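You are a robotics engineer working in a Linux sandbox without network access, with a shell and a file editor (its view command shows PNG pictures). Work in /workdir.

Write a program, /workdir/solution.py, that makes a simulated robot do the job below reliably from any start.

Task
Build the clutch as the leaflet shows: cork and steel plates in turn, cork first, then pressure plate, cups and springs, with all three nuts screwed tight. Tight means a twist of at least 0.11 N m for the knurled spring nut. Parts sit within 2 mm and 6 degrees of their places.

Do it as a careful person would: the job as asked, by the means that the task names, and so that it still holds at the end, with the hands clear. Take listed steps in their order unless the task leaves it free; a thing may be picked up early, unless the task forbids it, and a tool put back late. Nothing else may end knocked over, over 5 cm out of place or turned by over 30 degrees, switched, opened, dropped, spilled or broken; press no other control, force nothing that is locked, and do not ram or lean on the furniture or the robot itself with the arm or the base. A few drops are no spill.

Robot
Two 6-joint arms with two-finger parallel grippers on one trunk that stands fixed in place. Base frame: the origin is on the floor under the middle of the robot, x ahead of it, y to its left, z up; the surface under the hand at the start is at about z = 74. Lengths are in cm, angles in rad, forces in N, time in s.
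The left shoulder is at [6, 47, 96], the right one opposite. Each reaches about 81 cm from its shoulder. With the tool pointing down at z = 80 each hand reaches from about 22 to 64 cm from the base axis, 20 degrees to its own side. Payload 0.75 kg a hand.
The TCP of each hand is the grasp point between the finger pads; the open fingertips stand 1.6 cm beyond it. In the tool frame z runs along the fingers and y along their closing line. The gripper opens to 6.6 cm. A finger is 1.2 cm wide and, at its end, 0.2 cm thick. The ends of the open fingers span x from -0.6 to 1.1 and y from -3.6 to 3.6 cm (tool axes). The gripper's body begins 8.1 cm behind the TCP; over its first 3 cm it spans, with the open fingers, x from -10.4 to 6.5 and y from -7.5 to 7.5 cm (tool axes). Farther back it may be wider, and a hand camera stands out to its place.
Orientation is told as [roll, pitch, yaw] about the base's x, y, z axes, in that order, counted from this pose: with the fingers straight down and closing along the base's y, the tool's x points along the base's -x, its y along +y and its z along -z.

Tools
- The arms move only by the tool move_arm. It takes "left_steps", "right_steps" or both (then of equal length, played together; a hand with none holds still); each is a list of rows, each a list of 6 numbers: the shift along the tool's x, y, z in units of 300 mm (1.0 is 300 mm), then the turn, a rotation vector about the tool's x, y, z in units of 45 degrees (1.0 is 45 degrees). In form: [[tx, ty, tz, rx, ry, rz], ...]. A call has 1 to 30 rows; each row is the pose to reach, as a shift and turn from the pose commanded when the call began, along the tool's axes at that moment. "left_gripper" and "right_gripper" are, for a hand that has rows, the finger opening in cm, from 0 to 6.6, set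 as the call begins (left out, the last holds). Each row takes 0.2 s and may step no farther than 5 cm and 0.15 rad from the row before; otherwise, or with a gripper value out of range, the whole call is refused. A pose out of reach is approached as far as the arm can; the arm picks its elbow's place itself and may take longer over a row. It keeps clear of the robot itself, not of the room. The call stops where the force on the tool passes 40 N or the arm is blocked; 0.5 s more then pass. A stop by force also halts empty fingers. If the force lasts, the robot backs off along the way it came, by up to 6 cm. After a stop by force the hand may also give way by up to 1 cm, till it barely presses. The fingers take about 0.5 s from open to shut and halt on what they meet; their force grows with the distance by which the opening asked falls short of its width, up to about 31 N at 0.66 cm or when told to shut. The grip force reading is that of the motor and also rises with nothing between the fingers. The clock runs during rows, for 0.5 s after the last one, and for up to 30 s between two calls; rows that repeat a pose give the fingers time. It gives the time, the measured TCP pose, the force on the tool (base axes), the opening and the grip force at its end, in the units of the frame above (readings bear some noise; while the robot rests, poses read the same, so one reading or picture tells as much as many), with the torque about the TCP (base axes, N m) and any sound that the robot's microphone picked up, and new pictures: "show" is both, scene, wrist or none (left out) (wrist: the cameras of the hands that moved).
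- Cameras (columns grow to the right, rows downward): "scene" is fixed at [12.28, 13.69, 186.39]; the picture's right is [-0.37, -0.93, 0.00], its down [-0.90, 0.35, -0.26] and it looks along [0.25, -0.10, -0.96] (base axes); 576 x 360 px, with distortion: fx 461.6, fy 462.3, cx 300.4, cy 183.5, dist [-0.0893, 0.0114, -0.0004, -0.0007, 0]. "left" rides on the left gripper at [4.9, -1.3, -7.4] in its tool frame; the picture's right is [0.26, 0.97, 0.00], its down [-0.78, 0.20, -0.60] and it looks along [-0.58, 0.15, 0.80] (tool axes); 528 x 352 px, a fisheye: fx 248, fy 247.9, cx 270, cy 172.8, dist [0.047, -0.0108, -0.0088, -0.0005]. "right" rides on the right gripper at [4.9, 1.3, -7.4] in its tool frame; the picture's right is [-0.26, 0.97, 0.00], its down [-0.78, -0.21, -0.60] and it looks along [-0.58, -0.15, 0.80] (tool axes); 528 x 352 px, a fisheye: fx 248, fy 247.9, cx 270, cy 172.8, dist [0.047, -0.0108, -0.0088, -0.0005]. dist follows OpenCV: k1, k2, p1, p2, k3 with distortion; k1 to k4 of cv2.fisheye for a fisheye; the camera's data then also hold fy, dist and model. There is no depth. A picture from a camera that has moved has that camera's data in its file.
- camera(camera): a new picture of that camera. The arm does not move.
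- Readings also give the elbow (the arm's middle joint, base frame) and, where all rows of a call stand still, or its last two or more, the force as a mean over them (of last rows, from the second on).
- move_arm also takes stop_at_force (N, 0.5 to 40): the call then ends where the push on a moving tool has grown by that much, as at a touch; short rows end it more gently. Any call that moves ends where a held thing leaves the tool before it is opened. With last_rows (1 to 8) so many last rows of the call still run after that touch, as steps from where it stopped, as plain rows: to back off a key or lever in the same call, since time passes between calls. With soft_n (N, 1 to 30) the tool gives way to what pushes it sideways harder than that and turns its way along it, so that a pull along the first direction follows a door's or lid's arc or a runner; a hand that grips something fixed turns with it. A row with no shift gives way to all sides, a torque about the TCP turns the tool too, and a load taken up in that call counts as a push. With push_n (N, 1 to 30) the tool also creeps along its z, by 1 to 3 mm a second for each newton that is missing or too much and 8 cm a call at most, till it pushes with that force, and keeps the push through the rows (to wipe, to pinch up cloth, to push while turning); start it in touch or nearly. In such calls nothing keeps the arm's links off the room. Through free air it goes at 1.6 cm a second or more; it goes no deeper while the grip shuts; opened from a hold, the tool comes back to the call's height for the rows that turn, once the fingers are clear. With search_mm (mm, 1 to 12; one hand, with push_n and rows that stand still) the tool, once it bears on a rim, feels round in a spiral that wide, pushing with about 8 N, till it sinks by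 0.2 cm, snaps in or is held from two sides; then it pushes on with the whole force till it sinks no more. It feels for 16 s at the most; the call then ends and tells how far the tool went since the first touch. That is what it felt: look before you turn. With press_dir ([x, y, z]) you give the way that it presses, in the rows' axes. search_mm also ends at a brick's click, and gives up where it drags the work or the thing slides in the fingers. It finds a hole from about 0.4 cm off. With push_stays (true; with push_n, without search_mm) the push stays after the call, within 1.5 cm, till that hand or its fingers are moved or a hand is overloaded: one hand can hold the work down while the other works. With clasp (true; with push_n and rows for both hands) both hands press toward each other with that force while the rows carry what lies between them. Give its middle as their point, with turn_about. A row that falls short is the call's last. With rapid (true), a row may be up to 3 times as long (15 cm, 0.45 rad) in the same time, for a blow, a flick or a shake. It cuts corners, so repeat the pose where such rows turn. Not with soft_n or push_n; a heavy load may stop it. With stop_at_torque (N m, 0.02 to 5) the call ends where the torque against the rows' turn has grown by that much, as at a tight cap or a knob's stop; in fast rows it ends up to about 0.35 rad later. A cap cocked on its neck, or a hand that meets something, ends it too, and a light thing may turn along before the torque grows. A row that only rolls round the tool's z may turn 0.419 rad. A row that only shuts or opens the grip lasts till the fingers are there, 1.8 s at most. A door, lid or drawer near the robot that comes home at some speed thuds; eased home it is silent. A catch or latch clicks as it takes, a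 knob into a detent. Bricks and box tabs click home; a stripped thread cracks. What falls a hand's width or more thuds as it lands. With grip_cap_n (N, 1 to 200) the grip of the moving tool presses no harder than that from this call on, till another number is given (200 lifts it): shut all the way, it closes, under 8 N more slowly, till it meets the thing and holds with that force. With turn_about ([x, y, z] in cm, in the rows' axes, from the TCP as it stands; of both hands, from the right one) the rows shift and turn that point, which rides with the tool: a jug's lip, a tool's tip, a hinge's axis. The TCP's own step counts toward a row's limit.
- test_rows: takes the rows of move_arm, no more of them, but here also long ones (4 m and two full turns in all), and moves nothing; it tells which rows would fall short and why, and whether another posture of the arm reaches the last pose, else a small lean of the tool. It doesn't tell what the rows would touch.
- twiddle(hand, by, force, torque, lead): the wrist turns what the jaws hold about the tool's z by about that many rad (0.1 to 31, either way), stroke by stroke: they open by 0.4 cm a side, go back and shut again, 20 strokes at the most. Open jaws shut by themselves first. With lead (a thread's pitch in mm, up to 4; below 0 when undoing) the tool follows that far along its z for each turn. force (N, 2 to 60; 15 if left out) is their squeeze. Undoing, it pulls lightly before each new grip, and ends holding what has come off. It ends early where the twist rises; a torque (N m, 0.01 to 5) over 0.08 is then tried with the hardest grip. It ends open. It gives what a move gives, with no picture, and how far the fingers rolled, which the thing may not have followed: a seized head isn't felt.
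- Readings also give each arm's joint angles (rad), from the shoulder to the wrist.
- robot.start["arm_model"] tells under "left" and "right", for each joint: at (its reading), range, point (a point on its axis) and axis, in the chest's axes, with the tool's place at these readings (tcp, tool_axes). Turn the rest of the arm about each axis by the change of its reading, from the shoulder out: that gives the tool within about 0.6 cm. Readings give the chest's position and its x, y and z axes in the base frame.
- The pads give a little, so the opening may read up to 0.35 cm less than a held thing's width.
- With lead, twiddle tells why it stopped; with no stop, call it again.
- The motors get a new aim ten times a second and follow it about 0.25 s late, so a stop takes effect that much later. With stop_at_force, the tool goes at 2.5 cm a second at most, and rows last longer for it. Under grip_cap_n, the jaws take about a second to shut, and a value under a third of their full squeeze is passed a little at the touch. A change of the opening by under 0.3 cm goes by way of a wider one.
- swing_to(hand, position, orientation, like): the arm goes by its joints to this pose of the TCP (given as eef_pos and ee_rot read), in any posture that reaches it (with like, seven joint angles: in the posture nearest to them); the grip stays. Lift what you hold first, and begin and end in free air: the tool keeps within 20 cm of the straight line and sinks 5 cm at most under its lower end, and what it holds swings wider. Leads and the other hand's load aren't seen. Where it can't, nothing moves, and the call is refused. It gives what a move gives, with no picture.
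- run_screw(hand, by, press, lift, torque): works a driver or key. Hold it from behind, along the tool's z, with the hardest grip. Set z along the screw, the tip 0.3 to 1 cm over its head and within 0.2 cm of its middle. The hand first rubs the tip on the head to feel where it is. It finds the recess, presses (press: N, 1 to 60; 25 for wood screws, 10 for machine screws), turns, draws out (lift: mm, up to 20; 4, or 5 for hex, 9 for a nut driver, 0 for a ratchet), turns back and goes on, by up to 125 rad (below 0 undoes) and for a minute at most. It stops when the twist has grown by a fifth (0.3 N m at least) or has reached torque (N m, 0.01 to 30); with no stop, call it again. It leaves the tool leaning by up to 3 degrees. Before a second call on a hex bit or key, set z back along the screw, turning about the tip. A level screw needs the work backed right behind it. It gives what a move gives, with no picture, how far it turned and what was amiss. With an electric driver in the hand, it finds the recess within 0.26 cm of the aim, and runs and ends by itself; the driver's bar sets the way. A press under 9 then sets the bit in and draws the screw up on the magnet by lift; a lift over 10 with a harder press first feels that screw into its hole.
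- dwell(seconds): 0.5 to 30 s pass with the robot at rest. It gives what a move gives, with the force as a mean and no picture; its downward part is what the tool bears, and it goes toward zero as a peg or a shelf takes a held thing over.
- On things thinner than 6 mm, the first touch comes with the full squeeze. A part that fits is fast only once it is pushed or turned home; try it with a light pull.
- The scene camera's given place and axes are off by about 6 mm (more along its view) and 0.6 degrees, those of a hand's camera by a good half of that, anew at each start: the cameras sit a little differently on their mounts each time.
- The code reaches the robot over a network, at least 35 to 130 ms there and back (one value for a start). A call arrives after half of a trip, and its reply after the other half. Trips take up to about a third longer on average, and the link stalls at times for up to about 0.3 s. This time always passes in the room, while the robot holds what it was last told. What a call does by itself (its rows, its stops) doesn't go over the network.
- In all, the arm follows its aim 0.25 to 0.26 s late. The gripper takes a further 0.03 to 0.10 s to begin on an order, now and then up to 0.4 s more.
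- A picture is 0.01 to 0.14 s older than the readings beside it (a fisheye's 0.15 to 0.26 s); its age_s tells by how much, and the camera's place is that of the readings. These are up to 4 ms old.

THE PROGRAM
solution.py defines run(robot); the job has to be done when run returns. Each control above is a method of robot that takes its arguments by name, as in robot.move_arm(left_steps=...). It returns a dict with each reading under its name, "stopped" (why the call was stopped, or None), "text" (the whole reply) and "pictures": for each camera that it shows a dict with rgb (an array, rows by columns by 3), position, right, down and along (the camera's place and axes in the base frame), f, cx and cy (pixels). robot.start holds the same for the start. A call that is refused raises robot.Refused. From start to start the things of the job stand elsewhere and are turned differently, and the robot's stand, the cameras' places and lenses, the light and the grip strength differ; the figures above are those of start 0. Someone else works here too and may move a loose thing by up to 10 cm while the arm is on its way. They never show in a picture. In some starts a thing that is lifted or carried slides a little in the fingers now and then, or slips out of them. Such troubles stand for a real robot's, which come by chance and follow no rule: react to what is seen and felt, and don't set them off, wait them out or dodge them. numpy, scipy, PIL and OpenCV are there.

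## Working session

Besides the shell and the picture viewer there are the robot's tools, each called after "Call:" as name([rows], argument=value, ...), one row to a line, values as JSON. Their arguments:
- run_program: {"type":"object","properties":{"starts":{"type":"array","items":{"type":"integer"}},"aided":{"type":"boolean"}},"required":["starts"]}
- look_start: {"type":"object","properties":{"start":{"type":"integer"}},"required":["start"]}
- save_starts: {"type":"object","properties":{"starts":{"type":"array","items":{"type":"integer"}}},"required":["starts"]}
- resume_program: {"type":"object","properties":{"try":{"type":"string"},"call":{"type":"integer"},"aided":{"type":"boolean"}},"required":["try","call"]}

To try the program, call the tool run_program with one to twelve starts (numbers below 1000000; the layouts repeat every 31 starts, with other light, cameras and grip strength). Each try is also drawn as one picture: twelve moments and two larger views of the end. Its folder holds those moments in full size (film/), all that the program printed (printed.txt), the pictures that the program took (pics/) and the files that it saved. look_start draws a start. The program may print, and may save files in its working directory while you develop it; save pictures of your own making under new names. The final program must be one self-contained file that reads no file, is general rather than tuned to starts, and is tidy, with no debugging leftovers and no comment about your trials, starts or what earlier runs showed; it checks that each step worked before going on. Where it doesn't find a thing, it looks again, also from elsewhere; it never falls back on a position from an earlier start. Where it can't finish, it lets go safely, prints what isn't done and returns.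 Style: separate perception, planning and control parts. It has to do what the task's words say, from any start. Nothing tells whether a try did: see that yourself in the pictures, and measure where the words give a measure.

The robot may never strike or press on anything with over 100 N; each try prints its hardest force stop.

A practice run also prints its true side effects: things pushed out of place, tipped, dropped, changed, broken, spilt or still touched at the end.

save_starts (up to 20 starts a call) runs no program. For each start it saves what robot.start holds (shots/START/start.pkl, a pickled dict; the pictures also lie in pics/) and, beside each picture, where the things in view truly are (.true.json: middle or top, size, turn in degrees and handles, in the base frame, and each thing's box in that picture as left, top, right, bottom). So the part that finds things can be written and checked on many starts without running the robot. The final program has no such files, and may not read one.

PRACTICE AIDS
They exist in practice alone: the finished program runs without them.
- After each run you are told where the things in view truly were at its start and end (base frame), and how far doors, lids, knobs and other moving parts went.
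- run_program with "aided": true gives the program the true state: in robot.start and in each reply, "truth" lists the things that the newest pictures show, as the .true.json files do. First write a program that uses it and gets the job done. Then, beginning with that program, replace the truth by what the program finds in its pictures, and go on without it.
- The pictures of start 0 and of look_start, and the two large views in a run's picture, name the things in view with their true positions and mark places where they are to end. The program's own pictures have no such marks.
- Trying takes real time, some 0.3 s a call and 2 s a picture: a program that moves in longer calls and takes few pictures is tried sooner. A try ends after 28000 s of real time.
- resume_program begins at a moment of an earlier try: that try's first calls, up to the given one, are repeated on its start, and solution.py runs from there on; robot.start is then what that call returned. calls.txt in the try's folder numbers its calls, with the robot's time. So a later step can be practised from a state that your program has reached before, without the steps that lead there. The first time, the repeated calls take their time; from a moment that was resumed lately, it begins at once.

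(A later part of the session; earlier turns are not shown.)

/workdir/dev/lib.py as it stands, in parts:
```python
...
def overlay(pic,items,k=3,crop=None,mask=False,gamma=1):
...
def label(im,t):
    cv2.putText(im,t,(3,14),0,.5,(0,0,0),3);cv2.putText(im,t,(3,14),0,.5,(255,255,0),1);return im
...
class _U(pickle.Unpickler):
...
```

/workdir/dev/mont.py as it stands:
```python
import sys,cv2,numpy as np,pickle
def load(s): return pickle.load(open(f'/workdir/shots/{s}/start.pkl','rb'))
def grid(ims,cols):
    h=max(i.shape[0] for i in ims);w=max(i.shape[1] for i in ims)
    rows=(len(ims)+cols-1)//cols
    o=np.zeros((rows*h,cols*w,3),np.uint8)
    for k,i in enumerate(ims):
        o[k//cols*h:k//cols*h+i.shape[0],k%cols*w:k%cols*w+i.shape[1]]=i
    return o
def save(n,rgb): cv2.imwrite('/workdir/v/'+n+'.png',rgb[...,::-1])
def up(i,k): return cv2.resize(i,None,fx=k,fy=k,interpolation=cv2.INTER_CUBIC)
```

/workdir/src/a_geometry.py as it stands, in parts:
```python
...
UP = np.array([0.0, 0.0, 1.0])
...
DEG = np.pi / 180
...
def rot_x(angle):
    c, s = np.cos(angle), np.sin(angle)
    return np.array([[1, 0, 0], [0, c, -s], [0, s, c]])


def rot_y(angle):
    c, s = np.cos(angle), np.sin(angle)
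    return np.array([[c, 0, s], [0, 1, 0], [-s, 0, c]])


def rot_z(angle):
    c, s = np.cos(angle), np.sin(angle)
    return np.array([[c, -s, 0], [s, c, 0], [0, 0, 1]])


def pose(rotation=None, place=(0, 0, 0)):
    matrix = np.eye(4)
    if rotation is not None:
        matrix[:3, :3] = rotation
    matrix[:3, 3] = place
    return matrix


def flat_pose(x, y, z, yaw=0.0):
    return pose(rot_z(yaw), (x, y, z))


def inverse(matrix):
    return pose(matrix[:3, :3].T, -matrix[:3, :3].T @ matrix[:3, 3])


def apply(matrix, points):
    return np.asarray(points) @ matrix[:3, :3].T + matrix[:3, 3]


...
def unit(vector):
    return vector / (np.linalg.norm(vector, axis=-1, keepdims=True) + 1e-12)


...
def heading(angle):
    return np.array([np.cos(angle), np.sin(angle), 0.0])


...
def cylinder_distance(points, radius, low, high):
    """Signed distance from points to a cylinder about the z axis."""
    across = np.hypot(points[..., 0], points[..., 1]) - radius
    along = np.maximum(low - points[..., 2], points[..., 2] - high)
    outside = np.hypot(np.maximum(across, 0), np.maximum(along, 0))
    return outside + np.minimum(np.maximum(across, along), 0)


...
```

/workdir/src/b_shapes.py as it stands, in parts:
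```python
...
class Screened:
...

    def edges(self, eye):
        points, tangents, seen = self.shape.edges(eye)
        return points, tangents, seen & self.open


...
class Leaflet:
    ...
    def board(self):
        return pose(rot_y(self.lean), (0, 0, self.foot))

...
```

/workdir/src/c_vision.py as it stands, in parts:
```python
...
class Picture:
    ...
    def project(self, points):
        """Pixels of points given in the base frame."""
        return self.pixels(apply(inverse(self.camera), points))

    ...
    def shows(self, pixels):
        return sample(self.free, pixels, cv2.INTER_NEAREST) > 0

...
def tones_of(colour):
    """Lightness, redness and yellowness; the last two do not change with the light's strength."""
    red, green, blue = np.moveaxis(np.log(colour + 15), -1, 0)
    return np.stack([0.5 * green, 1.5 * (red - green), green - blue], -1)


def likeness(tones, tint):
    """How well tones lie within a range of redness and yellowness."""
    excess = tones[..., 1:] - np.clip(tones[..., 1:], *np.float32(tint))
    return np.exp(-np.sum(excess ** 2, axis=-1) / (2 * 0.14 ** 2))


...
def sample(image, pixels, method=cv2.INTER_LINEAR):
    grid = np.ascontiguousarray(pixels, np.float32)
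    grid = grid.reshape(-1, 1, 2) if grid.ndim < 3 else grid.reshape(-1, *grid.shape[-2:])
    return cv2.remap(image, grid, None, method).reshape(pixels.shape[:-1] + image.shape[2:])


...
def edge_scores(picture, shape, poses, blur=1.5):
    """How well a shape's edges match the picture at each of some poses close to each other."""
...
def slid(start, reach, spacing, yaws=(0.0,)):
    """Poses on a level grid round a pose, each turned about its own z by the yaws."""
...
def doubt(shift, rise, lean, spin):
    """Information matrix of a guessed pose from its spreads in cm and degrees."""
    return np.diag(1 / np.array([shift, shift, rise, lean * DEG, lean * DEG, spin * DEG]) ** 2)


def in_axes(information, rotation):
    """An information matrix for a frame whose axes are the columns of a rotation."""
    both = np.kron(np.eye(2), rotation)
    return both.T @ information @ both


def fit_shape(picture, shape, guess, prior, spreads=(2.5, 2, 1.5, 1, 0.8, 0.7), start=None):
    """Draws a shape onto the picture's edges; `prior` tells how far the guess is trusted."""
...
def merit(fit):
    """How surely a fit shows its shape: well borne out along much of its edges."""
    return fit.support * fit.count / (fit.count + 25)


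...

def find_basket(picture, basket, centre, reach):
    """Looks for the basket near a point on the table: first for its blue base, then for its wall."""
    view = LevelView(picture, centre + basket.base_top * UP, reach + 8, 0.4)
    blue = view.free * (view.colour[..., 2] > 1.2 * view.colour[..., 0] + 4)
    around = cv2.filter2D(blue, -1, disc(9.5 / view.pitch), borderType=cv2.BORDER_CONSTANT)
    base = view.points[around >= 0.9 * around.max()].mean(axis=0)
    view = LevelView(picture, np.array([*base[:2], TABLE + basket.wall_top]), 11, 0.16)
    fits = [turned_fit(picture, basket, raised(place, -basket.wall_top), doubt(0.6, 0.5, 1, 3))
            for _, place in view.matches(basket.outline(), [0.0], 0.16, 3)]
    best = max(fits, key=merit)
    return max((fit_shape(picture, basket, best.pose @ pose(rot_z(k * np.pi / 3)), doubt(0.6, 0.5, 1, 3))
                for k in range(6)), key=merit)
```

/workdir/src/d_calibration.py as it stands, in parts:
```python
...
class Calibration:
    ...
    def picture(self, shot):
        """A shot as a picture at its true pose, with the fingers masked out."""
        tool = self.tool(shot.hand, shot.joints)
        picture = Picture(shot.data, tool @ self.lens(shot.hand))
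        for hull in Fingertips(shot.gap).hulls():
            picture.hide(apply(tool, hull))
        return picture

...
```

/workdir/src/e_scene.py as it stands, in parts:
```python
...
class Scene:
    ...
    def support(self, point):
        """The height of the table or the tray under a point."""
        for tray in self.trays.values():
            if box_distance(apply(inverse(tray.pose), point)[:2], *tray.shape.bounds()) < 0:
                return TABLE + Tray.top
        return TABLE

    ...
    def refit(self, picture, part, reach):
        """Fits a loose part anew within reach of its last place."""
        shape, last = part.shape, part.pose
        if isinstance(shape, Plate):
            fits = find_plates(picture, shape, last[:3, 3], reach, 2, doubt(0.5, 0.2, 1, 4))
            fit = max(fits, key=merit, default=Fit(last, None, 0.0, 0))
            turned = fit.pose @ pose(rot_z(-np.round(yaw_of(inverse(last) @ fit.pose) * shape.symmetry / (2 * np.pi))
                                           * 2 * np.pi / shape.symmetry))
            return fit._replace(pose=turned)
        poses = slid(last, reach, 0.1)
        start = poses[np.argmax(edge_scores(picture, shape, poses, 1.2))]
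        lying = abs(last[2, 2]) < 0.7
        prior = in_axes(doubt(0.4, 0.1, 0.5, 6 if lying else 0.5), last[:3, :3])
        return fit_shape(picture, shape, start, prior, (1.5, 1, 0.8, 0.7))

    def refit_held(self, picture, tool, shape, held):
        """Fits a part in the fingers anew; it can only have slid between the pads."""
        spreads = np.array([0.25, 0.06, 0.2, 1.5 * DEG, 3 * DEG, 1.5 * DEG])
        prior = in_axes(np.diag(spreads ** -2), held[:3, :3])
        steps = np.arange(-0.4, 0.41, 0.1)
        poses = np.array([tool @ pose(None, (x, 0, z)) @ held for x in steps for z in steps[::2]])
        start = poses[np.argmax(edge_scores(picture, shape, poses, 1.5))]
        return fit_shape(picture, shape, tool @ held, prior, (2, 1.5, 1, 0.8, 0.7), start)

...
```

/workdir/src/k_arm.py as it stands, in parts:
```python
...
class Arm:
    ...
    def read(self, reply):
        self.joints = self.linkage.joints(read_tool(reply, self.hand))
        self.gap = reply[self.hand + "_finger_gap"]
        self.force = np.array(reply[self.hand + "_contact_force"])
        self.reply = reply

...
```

Call:
run_program(starts=[0,5,7,9,17,21,27,30], aided=true)

```text
start 0: the program ran to its end; ended at 132 s after 37 calls; force stops 0; side effects: none; picture: runs/020_start0/film.png
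truly, at the start (base frame, cm): clutch basket middle [50.5, 8.6, 78.3], turned -88.0 degrees; cork plate middle [37.5, 33.9, 76.5], turned -83.0 degrees; steel plate middle [36.6, -14.3, 76.4], turned -108.0 degrees; cork plate middle [51.1, 33.4, 76.5], turned -71.0 degrees; steel plate middle [35.7, -28.1, 76.4], turned -91.0 degrees; cork plate middle [38.1, 47.7, 76.5], turned -98.0 degrees; steel plate middle [49.3, -29.0, 76.4], turned -114.0 degrees; cork plate middle [51.6, 47.2, 76.5], turned -77.0 degrees; pressure plate middle [46.4, -23.3, 77.0], turned 92.0 degrees; spring cup middle [27.1, 26.3, 75.0], turned 178.0 degrees; clutch spring middle [32.2, 20.6, 75.5], turned 82.0 degrees; spring cup middle [32.1, 2.7, 75.0], turned 176.0 degrees; clutch spring middle [57.9, 20.2, 75.5], turned 98.0 degrees; spring cup middle [29.3, 14.8, 75.0], turned -107.0 degrees; clutch spring middle [34.7, 6.2, 75.5], turned -152.0 degrees; knurled spring nut middle [58.6, -6.8, 74.7], turned -94.0 degrees
truly, at the end (base frame, cm): clutch basket middle [50.5, 8.6, 78.3], turned -88.0 degrees; cork plate middle [37.5, 33.9, 76.5], turned -83.0 degrees; steel plate middle [36.6, -14.3, 76.4], turned -108.0 degrees; cork plate middle [51.1, 33.4, 76.5], turned -71.0 degrees; steel plate middle [35.7, -28.1, 76.4], turned -91.0 degrees; cork plate middle [38.1, 47.7, 76.5], turned -98.0 degrees; steel plate middle [49.3, -29.0, 76.4], turned -114.0 degrees; cork plate middle [51.6, 47.2, 76.5], turned -77.0 degrees; pressure plate middle [46.4, -23.3, 77.0], turned 92.0 degrees; spring cup middle [27.1, 26.3, 75.0], turned 178.0 degrees; clutch spring middle [32.2, 20.6, 75.5], turned 82.0 degrees; spring cup middle [32.1, 2.7, 75.0], turned 176.0 degrees; clutch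 spring middle [57.9, 20.2, 75.5], turned 98.0 degrees; spring cup middle [29.3, 14.8, 75.0], turned -107.0 degrees; clutch spring middle [34.7, 6.2, 75.5], turned -152.0 degrees; knurled spring nut middle [45.9, -0.8, 74.7], turned 176.0 degrees

start 5: the program ran to its end; ended at 128 s after 38 calls; force stops 0; side effects: none; picture: runs/020_start5/film.png
truly, at the start (base frame, cm): clutch basket middle [44.9, 9.3, 78.3], turned -172.0 degrees; cork plate middle [38.4, 32.7, 76.5], turned -81.0 degrees; steel plate middle [36.7, -14.7, 76.4], turned -104.0 degrees; cork plate middle [52.0, 32.7, 76.5], turned -69.0 degrees; steel plate middle [36.7, -28.5, 76.4], turned -87.0 degrees; cork plate middle [38.5, 46.5, 76.5], turned -96.0 degrees; steel plate middle [50.3, -28.5, 76.4], turned -110.0 degrees; cork plate middle [52.1, 46.5, 76.5], turned -75.0 degrees; pressure plate middle [47.7, -11.0, 76.9], turned -6.0 degrees; spring cup middle [47.0, 17.8, 74.9], turned 5.0 degrees; clutch spring middle [25.8, 37.4, 75.5], turned -37.0 degrees; spring cup middle [43.0, 56.4, 75.0], turned 10.0 degrees; clutch spring middle [28.1, 12.7, 75.5], turned -65.0 degrees; spring cup middle [27.5, 2.5, 75.0], turned -52.0 degrees; clutch spring middle [60.6, -16.5, 75.5], turned -146.0 degrees; knurled spring nut middle [57.1, 10.0, 74.8], turned 148.0 degrees
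truly, at the end (base frame, cm): clutch basket middle [44.9, 9.3, 78.3], turned -172.0 degrees; cork plate middle [38.4, 32.7, 76.5], turned -81.0 degrees; steel plate middle [36.7, -14.7, 76.4], turned -104.0 degrees; cork plate middle [52.0, 32.7, 76.5], turned -69.0 degrees; steel plate middle [36.7, -28.5, 76.4], turned -87.0 degrees; cork plate middle [38.5, 46.5, 76.5], turned -96.0 degrees; steel plate middle [50.3, -28.5, 76.4], turned -110.0 degrees; cork plate middle [52.1, 46.5, 76.5], turned -75.0 degrees; pressure plate middle [47.7, -11.0, 76.9], turned -6.0 degrees; spring cup middle [47.0, 17.8, 74.9], turned 5.0 degrees; clutch spring middle [25.8, 37.4, 75.5], turned -37.0 degrees; spring cup middle [43.0, 56.4, 75.0], turned 10.0 degrees; spring cup middle [27.5, 2.5, 75.0], turned -52.0 degrees; clutch spring middle [60.6, -16.5, 75.5], turned -146.0 degrees; knurled spring nut middle [57.1, 10.0, 74.8], turned 148.0 degrees; knurled spring nut middle [27.2, -5.8, 74.8], turned -114.0 degrees

start 7: the program ran to its end; ended at 146 s after 37 calls; force stops 0; side effects: none; picture: runs/020_start7/film.png
truly, at the start (base frame, cm): clutch basket middle [52.8, 13.7, 78.3], turned 27.0 degrees; cork plate middle [51.7, 37.7, 76.5], turned -81.0 degrees; steel plate middle [51.7, -9.7, 76.4], turned -104.0 degrees; cork plate middle [65.3, 37.7, 76.5], turned -69.0 degrees; steel plate middle [51.7, -23.5, 76.4], turned -87.0 degrees; cork plate middle [51.7, 51.5, 76.5], turned -96.0 degrees; steel plate middle [65.3, -23.5, 76.4], turned -110.0 degrees; cork plate middle [65.3, 51.5, 76.5], turned -75.0 degrees; pressure plate middle [59.4, -14.1, 77.0], turned 107.0 degrees; spring cup middle [42.6, 40.9, 75.0], turned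 68.0 degrees; clutch spring middle [70.7, 23.6, 75.5], turned -68.0 degrees; spring cup middle [66.0, 9.4, 75.0], turned 15.0 degrees; clutch spring middle [58.5, 25.9, 76.9], turned 177.0 degrees; spring cup middle [67.3, 23.8, 75.0], turned -161.0 degrees; clutch spring middle [69.2, -8.7, 76.9], turned -91.0 degrees; knurled spring nut middle [43.4, -1.1, 74.7], turned 92.0 degrees
truly, at the end (base frame, cm): clutch basket middle [52.8, 13.7, 78.3], turned 27.0 degrees; cork plate middle [51.7, 37.7, 76.5], turned -81.0 degrees; steel plate middle [51.7, -9.7, 76.4], turned -104.0 degrees; cork plate middle [65.3, 37.7, 76.5], turned -69.0 degrees; steel plate middle [51.7, -23.5, 76.4], turned -87.0 degrees; cork plate middle [51.7, 51.5, 76.5], turned -96.0 degrees; steel plate middle [65.3, -23.5, 76.4], turned -110.0 degrees; cork plate middle [65.3, 51.5, 76.5], turned -75.0 degrees; pressure plate middle [59.4, -14.1, 77.0], turned 107.0 degrees; spring cup middle [42.6, 40.9, 75.0], turned 68.0 degrees; clutch spring middle [70.7, 23.6, 75.5], turned -68.0 degrees; spring cup middle [66.0, 9.4, 75.0], turned 15.0 degrees; clutch spring middle [58.5, 25.9, 76.9], turned 177.0 degrees; spring cup middle [67.3, 23.8, 75.0], turned -161.0 degrees; clutch spring middle [69.2, -8.7, 76.9], turned -91.0 degrees; knurled spring nut middle [43.4, -1.1, 74.7], turned 92.0 degrees

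start 9: the program ran to its end; ended at 122 s after 36 calls; force stops 0; side effects: none; picture: runs/020_start9/film.png
truly, at the start (base frame, cm): clutch basket middle [51.2, 24.5, 78.3], turned -91.0 degrees; cork plate middle [43.7, 49.2, 76.5], turned -79.0 degrees; steel plate middle [39.0, -1.1, 76.4], turned -101.0 degrees; cork plate middle [57.3, 49.6, 76.5], turned -67.0 degrees; steel plate middle [39.8, -14.8, 76.4], turned -82.0 degrees; cork plate middle [43.3, 63.0, 76.5], turned -94.0 degrees; steel plate middle [53.4, -14.1, 76.4], turned -107.0 degrees; cork plate middle [56.9, 63.4, 76.5], turned -73.0 degrees; pressure plate middle [44.4, -6.8, 77.2], turned 169.0 degrees; spring cup middle [38.9, 32.4, 75.0], turned 25.0 degrees; clutch spring middle [31.2, 53.2, 75.5], turned 113.0 degrees; spring cup middle [31.9, 57.0, 75.0], turned 77.0 degrees; clutch spring middle [61.0, 16.9, 75.5], turned 21.0 degrees; spring cup middle [31.3, 31.4, 75.0], turned 114.0 degrees; clutch spring middle [43.4, 13.7, 74.6], turned -177.0 degrees; knurled spring nut middle [39.3, 8.1, 76.2], turned 175.0 degrees
truly, at the end (base frame, cm): clutch basket middle [51.2, 24.5, 78.3], turned -91.0 degrees; cork plate middle [43.7, 49.2, 76.5], turned -79.0 degrees; steel plate middle [39.0, -1.1, 76.4], turned -101.0 degrees; cork plate middle [57.3, 49.6, 76.5], turned -67.0 degrees; steel plate middle [39.8, -14.8, 76.4], turned -82.0 degrees; cork plate middle [43.3, 63.0, 76.5], turned -94.0 degrees; steel plate middle [53.4, -14.1, 76.4], turned -107.0 degrees; cork plate middle [56.9, 63.4, 76.5], turned -73.0 degrees; pressure plate middle [44.4, -6.8, 77.2], turned 169.0 degrees; spring cup middle [38.9, 32.4, 75.0], turned 25.0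 degrees; clutch spring middle [31.2, 53.2, 75.5], turned 113.0 degrees; spring cup middle [31.9, 57.0, 75.0], turned 77.0 degrees; clutch spring middle [61.0, 16.9, 75.5], turned 21.0 degrees; spring cup middle [31.3, 31.4, 75.0], turned 114.0 degrees; clutch spring middle [43.4, 13.7, 74.6], turned -177.0 degrees; knurled spring nut middle [39.3, 8.1, 76.2], turned 175.0 degrees

start 17: the program ran to its end; ended at 143 s after 38 calls; force stops 0; side effects: none; picture: runs/020_start17/film.png
truly, at the start (base frame, cm): clutch basket middle [55.4, -0.5, 78.3], turned -93.0 degrees; cork plate middle [46.7, 22.7, 76.5], turned -81.0 degrees; steel plate middle [47.3, -26.3, 76.4], turned -102.0 degrees; cork plate middle [60.3, 22.7, 76.5], turned -69.0 degrees; steel plate middle [47.7, -40.1, 76.4], turned -83.0 degrees; cork plate middle [46.7, 36.5, 76.5], turned -96.0 degrees; steel plate middle [61.3, -39.6, 76.4], turned -108.0 degrees; cork plate middle [60.3, 36.5, 76.5], turned -75.0 degrees; pressure plate middle [60.8, -40.7, 77.3], turned -72.0 degrees; spring cup middle [43.1, 7.4, 74.9], turned -174.0 degrees; clutch spring middle [41.4, -4.6, 75.5], turned 7.0 degrees; spring cup middle [66.6, 8.6, 75.0], turned 34.0 degrees; clutch spring middle [69.1, 35.6, 75.5], turned 174.0 degrees; spring cup middle [36.0, 23.9, 75.0], turned -142.0 degrees; clutch spring middle [42.1, -0.4, 75.5], turned -147.0 degrees; knurled spring nut middle [38.0, -28.3, 74.8], turned 102.0 degrees
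truly, at the end (base frame, cm): clutch basket middle [55.4, -0.5, 78.3], turned -93.0 degrees; cork plate middle [46.7, 22.7, 76.5], turned -81.0 degrees; steel plate middle [47.3, -26.3, 76.4], turned -102.0 degrees; cork plate middle [60.3, 22.7, 76.5], turned -69.0 degrees; steel plate middle [47.7, -40.1, 76.4], turned -83.0 degrees; cork plate middle [46.7, 36.5, 76.5], turned -96.0 degrees; steel plate middle [61.3, -39.6, 76.4], turned -108.0 degrees; cork plate middle [60.3, 36.5, 76.5], turned -75.0 degrees; pressure plate middle [60.8, -40.7, 77.3], turned -72.0 degrees; spring cup middle [43.1, 7.4, 74.9], turned -174.0 degrees; clutch spring middle [41.4, -4.6, 75.5], turned 7.0 degrees; clutch spring middle [69.1, 35.6, 75.5], turned 174.0 degrees; spring cup middle [36.0, 23.9, 75.0], turned -142.0 degrees; clutch spring middle [42.1, -0.4, 75.5], turned -147.0 degrees; knurled spring nut middle [38.0, -28.3, 74.8], turned 102.0 degrees; knurled spring nut middle [36.3, -0.3, 74.8], turned 74.0 degrees

start 21: the program ran to its end; ended at 132 s after 38 calls; force stops 0; side effects: none; picture: runs/020_start21/film.png
truly, at the start (base frame, cm): clutch basket middle [55.0, 28.9, 78.3], turned -98.0 degrees; cork plate middle [46.8, 54.9, 76.5], turned -78.0 degrees; steel plate middle [45.6, 2.7, 76.4], turned -99.0 degrees; cork plate middle [60.4, 55.6, 76.5], turned -66.0 degrees; steel plate middle [46.7, -11.0, 76.4], turned -80.0 degrees; cork plate middle [46.0, 68.6, 76.5], turned -93.0 degrees; steel plate middle [60.3, -9.9, 76.4], turned -105.0 degrees; cork plate middle [59.6, 69.4, 76.5], turned -72.0 degrees; pressure plate middle [45.6, -11.5, 77.3], turned -40.0 degrees; spring cup middle [37.1, 30.2, 75.0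], turned -142.0 degrees; clutch spring middle [65.7, 26.5, 75.5], turned -9.0 degrees; spring cup middle [41.8, 42.8, 76.4], turned 110.0 degrees; clutch spring middle [41.1, 20.0, 75.5], turned -156.0 degrees; spring cup middle [35.6, 58.5, 75.0], turned -151.0 degrees; knurled spring nut middle [42.4, 31.2, 74.8], turned -174.0 degrees; knurled spring nut middle [67.2, 14.1, 74.7], turned 92.0 degrees
truly, at the end (base frame, cm): clutch basket middle [55.0, 28.9, 78.3], turned -98.0 degrees; cork plate middle [46.8, 54.9, 76.5], turned -78.0 degrees; steel plate middle [45.6, 2.7, 76.4], turned -99.0 degrees; cork plate middle [60.4, 55.6, 76.5], turned -66.0 degrees; steel plate middle [46.7, -11.0, 76.4], turned -80.0 degrees; cork plate middle [46.0, 68.6, 76.5], turned -93.0 degrees; steel plate middle [60.3, -9.9, 76.4], turned -105.0 degrees; cork plate middle [59.6, 69.4, 76.5], turned -72.0 degrees; pressure plate middle [45.6, -11.5, 77.3], turned -40.0 degrees; spring cup middle [37.1, 30.2, 75.0], turned -142.0 degrees; clutch spring middle [65.7, 26.5, 75.5], turned -9.0 degrees; spring cup middle [41.8, 42.8, 76.4], turned 110.0 degrees; spring cup middle [35.6, 58.5, 75.0], turned -151.0 degrees; clutch parts board middle [53.4, 59.0, 75.1], turned -87.0 degrees; folded blue t-shirt middle [55.9, -48.4, 76.9], turned -89.0 degrees; folded blue t-shirt middle [57.6, -47.9, 74.9], turned -91.0 degrees

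start 27: the program ran to its end; ended at 118 s after 36 calls; force stops 0; side effects: none; picture: runs/020_start27/film.png
truly, at the start (base frame, cm): clutch basket middle [53.9, 3.5, 78.3], turned -90.0 degrees; cork plate middle [43.3, 28.7, 76.5], turned -77.0 degrees; steel plate middle [41.3, -19.6, 76.4], turned -102.0 degrees; cork plate middle [56.9, 29.7, 76.5], turned -65.0 degrees; steel plate middle [41.8, -33.4, 76.4], turned -85.0 degrees; cork plate middle [42.3, 42.4, 76.5], turned -92.0 degrees; steel plate middle [55.4, -32.9, 76.4], turned -108.0 degrees; cork plate middle [55.8, 43.4, 76.5], turned -71.0 degrees; pressure plate middle [54.2, -22.8, 76.9], turned 100.0 degrees; spring cup middle [36.0, 17.9, 74.9], turned -51.0 degrees; clutch spring middle [42.7, 16.6, 76.9], turned 84.0 degrees; spring cup middle [32.1, 0.4, 75.0], turned -49.0 degrees; clutch spring middle [33.7, 25.7, 75.5], turned 110.0 degrees; spring cup middle [30.6, -6.3, 75.0], turned 162.0 degrees; clutch spring middle [38.3, -0.1, 75.5], turned -159.0 degrees; knurled spring nut middle [41.6, -3.0, 74.8], turned -149.0 degrees
truly, at the end (base frame, cm): clutch basket middle [53.9, 3.5, 78.3], turned -90.0 degrees; cork plate middle [43.3, 28.7, 76.5], turned -77.0 degrees; steel plate middle [41.3, -19.6, 76.4], turned -102.0 degrees; cork plate middle [56.9, 29.7, 76.5], turned -65.0 degrees; steel plate middle [41.8, -33.4, 76.4], turned -85.0 degrees; cork plate middle [42.3, 42.4, 76.5], turned -92.0 degrees; steel plate middle [55.4, -32.9, 76.4], turned -108.0 degrees; cork plate middle [55.8, 43.4, 76.5], turned -71.0 degrees; pressure plate middle [54.2, -22.8, 76.9], turned 100.0 degrees; spring cup middle [36.0, 17.9, 74.9], turned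 -51.0 degrees; spring cup middle [32.1, 0.4, 75.0], turned -49.0 degrees; spring cup middle [30.6, -6.3, 75.0], turned 162.0 degrees; clutch spring middle [38.3, -0.1, 75.5], turned -159.0 degrees; knurled spring nut middle [41.6, -3.0, 74.8], turned -149.0 degrees; knurled spring nut middle [31.0, -23.9, 74.8], turned -177.0 degrees; clutch parts board middle [49.8, 33.0, 75.1], turned -86.0 degrees

start 30: the program ran to its end; ended at 130 s after 37 calls; force stops 0; side effects: none; picture: runs/020_start30/film.png
truly, at the start (base frame, cm): clutch basket middle [50.4, 13.2, 78.3], turned -88.0 degrees; cork plate middle [41.5, 42.3, 76.5], turned -88.0 degrees; steel plate middle [42.7, -13.0, 76.4], turned -106.0 degrees; cork plate middle [55.0, 40.6, 76.5], turned -76.0 degrees; steel plate middle [42.3, -26.8, 76.4], turned -89.0 degrees; cork plate middle [43.2, 56.0, 76.5], turned -103.0 degrees; steel plate middle [55.9, -27.2, 76.4], turned -112.0 degrees; cork plate middle [56.7, 54.3, 76.5], turned -82.0 degrees; pressure plate middle [58.2, -16.6, 77.0], turned 82.0 degrees; spring cup middle [39.3, 22.8, 75.0], turned -55.0 degrees; clutch spring middle [60.8, 16.2, 75.5], turned 102.0 degrees; spring cup middle [33.7, 22.9, 75.0], turned 28.0 degrees; clutch spring middle [61.7, 26.9, 74.6], turned 76.0 degrees; spring cup middle [31.1, 8.1, 75.0], turned 91.0 degrees; clutch spring middle [54.5, -2.6, 76.9], turned -139.0 degrees; knurled spring nut middle [31.9, -23.7, 74.8], turned -62.0 degrees
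truly, at the end (base frame, cm): clutch basket middle [50.4, 13.2, 78.3], turned -88.0 degrees; cork plate middle [41.5, 42.3, 76.5], turned -88.0 degrees; steel plate middle [42.7, -13.0, 76.4], turned -106.0 degrees; cork plate middle [55.0, 40.6, 76.5], turned -76.0 degrees; steel plate middle [42.3, -26.8, 76.4], turned -89.0 degrees; cork plate middle [43.2, 56.0, 76.5], turned -103.0 degrees; steel plate middle [55.9, -27.2, 76.4], turned -112.0 degrees; cork plate middle [56.7, 54.3, 76.5], turned -82.0 degrees; pressure plate middle [58.2, -16.6, 77.0], turned 82.0 degrees; spring cup middle [39.3, 22.8, 75.0], turned -55.0 degrees; clutch spring middle [60.8, 16.2, 75.5], turned 102.0 degrees; spring cup middle [33.7, 22.9, 75.0], turned 28.0 degrees; clutch spring middle [61.7, 26.9, 74.6], turned 76.0 degrees; spring cup middle [31.1, 8.1, 75.0], turned 91.0 degrees; clutch spring middle [54.5, -2.6, 76.9], turned -139.0 degrees; knurled spring nut middle [31.9, -23.7, 74.8], turned -62.0 degrees
```

```bash
cd /workdir; python3 - <<'E'
p='src/b_shapes.py';s=open(p).read()
s=s.replace('''    def edges(self, eye):
        half, upper''','''    def rests(self):
        """The poses in which the part can stand or lie on a level at height zero."""
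        ends = [pose(rot_x(flip), self.top * UP) for flip in ((0,) if self.reversible else (0, np.pi))]
        lying = rot_y(np.pi / 2 - (self.rim - self.radius) / (self.length - 0.2))
        return ends + [pose(rot_z(yaw) @ lying, (self.rim + self.radius) / 2 * UP)
                       for yaw in np.arange(0, 180 if self.reversible else 360, 15) * DEG]

    def edges(self, eye):
        half, upper''')
open(p,'w').write(s)
p='src/c_vision.py';s=open(p).read()
s=s.replace('''def find_basket(''','''def filling(picture, shape, place):
    """How much a small part's outline is filled with its tint, and how much the tint lies just outside it."""
    steps = np.arange(-2.6, 2.61, 0.2)
    sight = unit(place[:3, 3] - picture.camera[:3, 3])
    across = unit(np.cross(sight, picture.camera[:3, 0]))
    plane = (place[:3, 3] + steps[:, None, None] * across + steps[:, None] * np.cross(sight, across)).reshape(-1, 3)
    rays = plane[:, None] + steps[4:-4:2, None] * unit(plane - picture.camera[:3, 3])[:, None]
    depth = cylinder_distance(apply(inverse(place), rays), shape.radius, shape.bottom, shape.top).min(axis=1)
    pixels = picture.project(plane)
    like, shown = likeness(tones_of(sample(picture.colour, pixels)), shape.tint), picture.shows(pixels)
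    return [np.sum(like[zone & shown]) / (np.sum(zone & shown) + 1) for zone in (
        depth < -0.05, (depth > 0.15) & (depth < 0.5))]


def sleeve_fit(picture, shape, guess, reach, spacing=0.1):
    """Fits a small part that rests as guessed, somewhere within reach."""
    poses = slid(guess, reach, spacing)
    start = poses[np.argmax(edge_scores(picture, shape, poses, 1.2))]
    lying = abs(guess[2, 2]) < 0.7
    prior = in_axes(doubt(0.4, 0.1, 0.5, 6 if lying else 0.5), guess[:3, :3])
    return fit_shape(picture, shape, start, prior, (1.5, 1, 0.8, 0.7))


def find_basket(''')
open(p,'w').write(s)
p='src/e_scene.py';s=open(p).read()
a=s.index("        poses = slid(last, reach, 0.1)");b=s.index("    def refit_held")
s=s[:a]+"        return sleeve_fit(picture, shape, last, reach)\n\n"+s[b:]
open(p,'w').write(s)
E
cd dev; cat > w6.py <<'E'
from lib import *
import time
ims=[];ALL=[]
def ident(sc,pic,shape,P):
    levels={sc.support(P[:3,3]+1.5*heading(a)) for a in np.arange(4)*np.pi/2}
    F=[sleeve_fit(pic,shape,flat_pose(*P[:2,3],z)@r,1.5,.15) for z in levels for r in shape.rests()]
    S=[(merit(f),*filling(pic,shape,f.pose),f) for f in F];return S
for run in sys.argv[1:]:
    sc,shots,looks=_U(open(glob.glob('/workdir/runs/%s/state*'%run)[0],'rb')).load()[1]
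    for shape,s,P,shot,T in looks:
        pic=sc.calibration.picture(shot);t0=time.time();S=ident(sc,pic,shape,P);ALL.append((run,shape,s,P,shot,sc,S))
        S.sort(key=lambda s:-(s[0]+.3*(s[1]-s[2])));m,a,b,f=S[0]
        alt=[x for x in S if abs(abs(x[3].pose[:3,2]@f.pose[:3,2])-1)>.2 or (x[3].pose[:3,2]@f.pose[:3,2]<0 and not shape.reversible)][0]
        im=overlay(pic,[(shape,f.pose)],2,(80,80));label(im,'%s %s %.2f'%(run[9:],shape.name[-3:],s));cv2.putText(im,'%.2f %.2f %.2f|%.2f'%(m,a,b,m+.3*(a-b)-alt[0]-.3*(alt[1]-alt[2])),(1,154),0,.45,(255,0,0),1);ims.append(im)
print(time.time()-t0)
save('a',grid(ims,12))
E
python3 w6.py 020_start{0,5,7,9,17,21,27,30}
```

```text
Traceback (most recent call last):
  File "/workdir/dev/w6.py", line 9, in <module>
    sc,shots,looks=_U(open(glob.glob('/workdir/runs/%s/state*'%run)[0],'rb')).load()[1]
                   ^^
NameError: name '_U' is not defined
```

View /workdir/v/a.png

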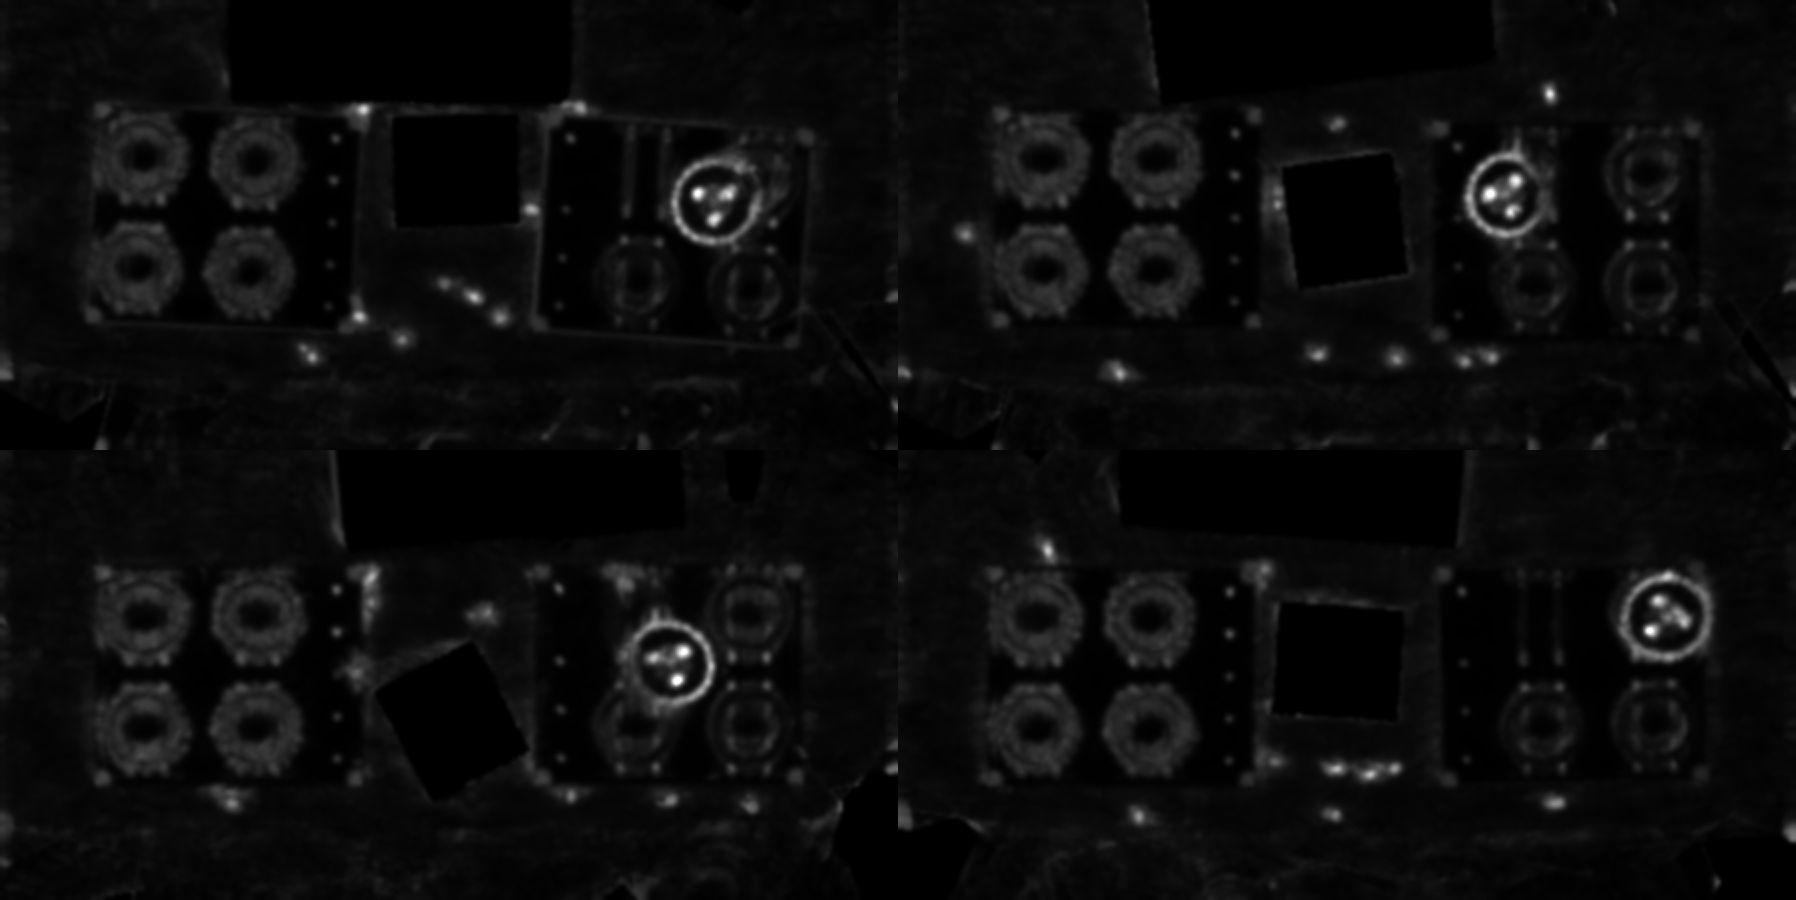

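```bash
cd /workdir/dev; cat >> lib.py <<'E'
def saved(run,k=0): return _U(open(sorted(glob.glob('/workdir/runs/%s/state_*.pkl'%run),key=lambda p:int(p.split('_')[-1][:-4]))[k],'rb')).load()[1]
E
sed -i "s|sc,shots,looks=_U.*|sc,shots,looks=saved(run)|" w6.py; python3 w6.py 020_start{0,5,7,9,17,21,27,30}
```

```text
2.0225472450256348
```

View /workdir/v/a.png

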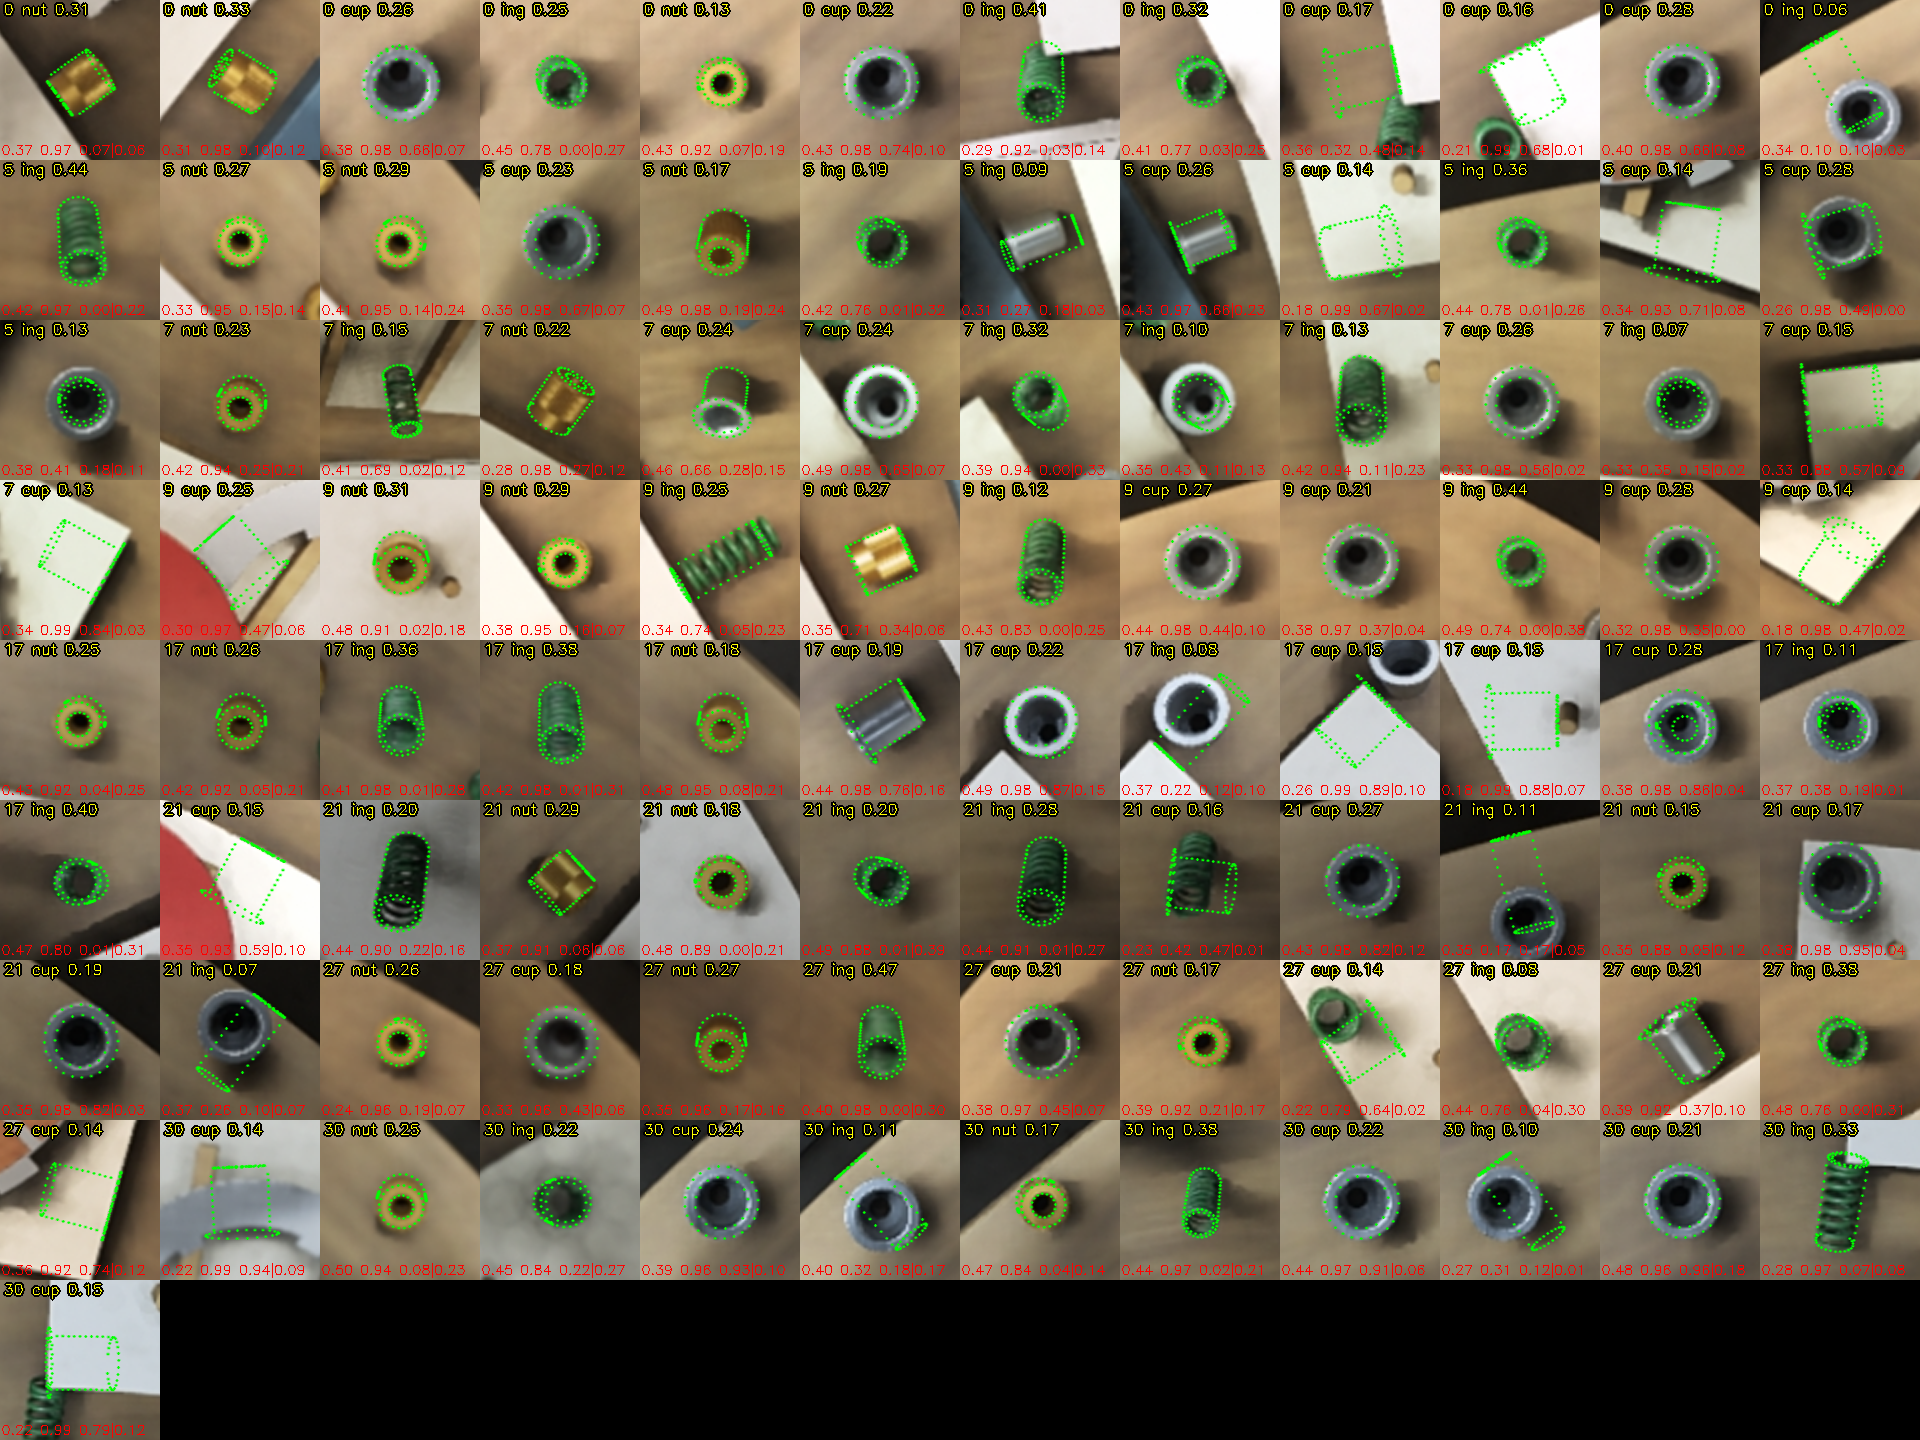

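```bash
cd /workdir/dev; cat > w7.py <<'E'
from lib import *
ims=[]
for run,ks in (('0',(0,1,2,5)),('5',(4,7,11)),('7',(3,4,9)),('9',(5,)),('17',(5,10)),('21',(3,)),('27',(4,10))):
    sc,shots,looks=saved('020_start'+run)
    for k in ks:
        shape,s,P,shot,T=looks[k];pic=sc.calibration.picture(shot);u=pic.project(P[:3,3]-.5*UP).astype(int)
        ims.append(label(up(np.ascontiguousarray(shot.data['rgb'][max(u[1]-30,0):u[1]+30,u[0]-30:u[0]+30]),4),run))
save('a',grid(ims,8))
E
python3 w7.py
```

```text
(no output)
```

View /workdir/v/a.png

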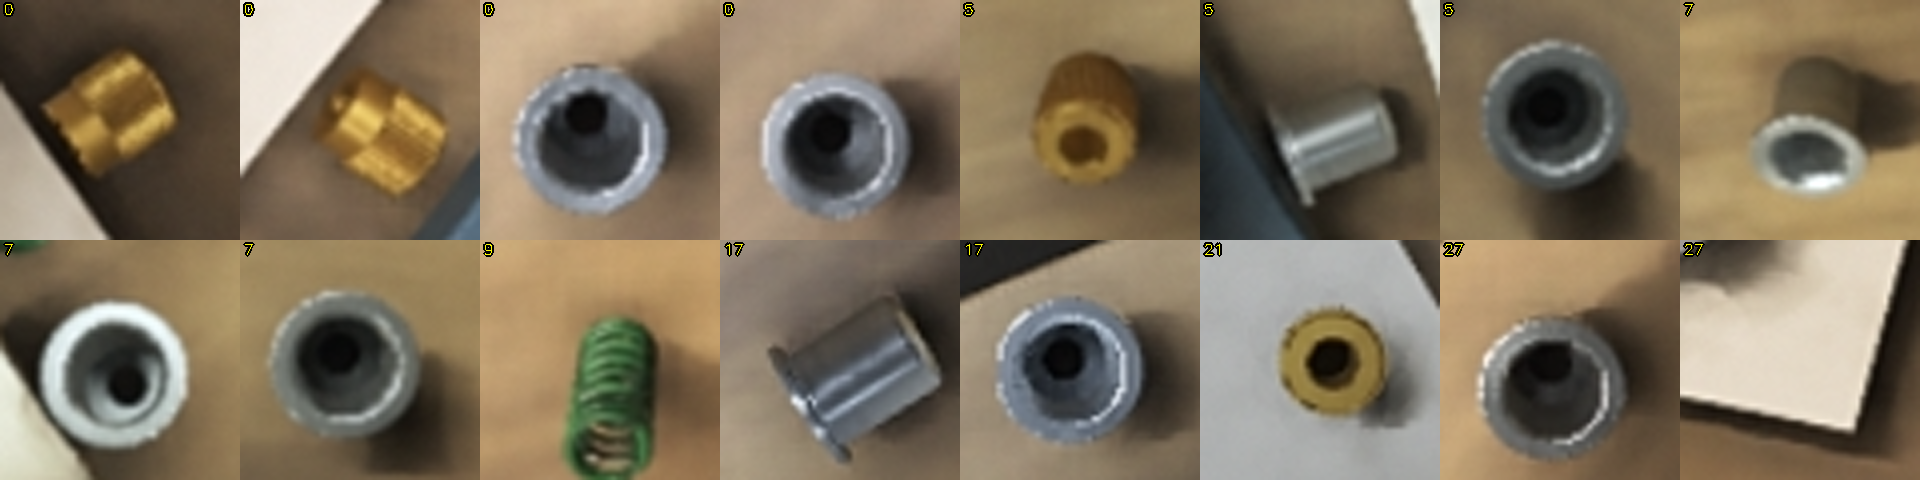

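```bash
cd /workdir/dev; cat > w7.py <<'E'
from lib import *
ims=[]
def g(a): return (255*(a/max(a.max(),1))**.8).astype(np.uint8)
for run in '0 5 7 9 21'.split():
    sc,shots,looks=saved('020_start'+run)
    for shape,s,P,shot,T in looks:
        pic=sc.calibration.picture(shot);u=pic.project(P[:3,3]-.6*UP).astype(int)
        if shape.name=='nut' and (run,round(s,2)) in (('0',.31),('0',.33),('5',.17),('7',.22),('9',.27),('21',.29)):
            ims.append(label(up(g(shot.data['rgb'][max(u[1]-22,0):u[1]+22,u[0]-22:u[0]+22]),7),run))
sc,shots,looks=saved('020_start0');best=[]
for shape,s,P,shot,T in looks:
    pic=sc.calibration.picture(shot)
    for Q in ([32,6.5,74.8],):
        for l in looks:
            if l[0].name=='nut' and l[1]<.2:
                p=l[2][:3,3]-.6*UP;u=pic.project(p);d=p-pic.camera[:3,3]
                if pic.shows(u[None])[0] and 25<u[1]<320 and 25<u[0]<500: best.append((np.hypot(*d[:2])/np.linalg.norm(d)**2,u.astype(int),shot))
for _,u,shot in sorted(best,key=first)[::-1][:3]: ims.append(up(g(shot.data['rgb'][u[1]-22:u[1]+22,u[0]-22:u[0]+22]),7))
# leaflet ortho
best=[]
for sh in shots+[l[3] for l in looks]:
    pic=sc.calibration.picture(sh);B=sc.leaflet.pose@sc.leaflet.shape.board();Y,Z=np.meshgrid(np.arange(21,0,-.035),np.arange(9,0,-.03));P=apply(B,np.dstack([0*Y,Y,Z]));u=pic.project(P)
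    best.append((pic.shows(u).mean()**2/np.linalg.norm(P.mean((0,1))-pic.camera[:3,3]),sample(sh.data['rgb'],u,cv2.INTER_CUBIC)))
im=max(best,key=first)[1];ims+=[im[:,:300],im[:,300:]]
save('a',grid(ims,6))
E
python3 w7.py
```

```text
(no output)
```

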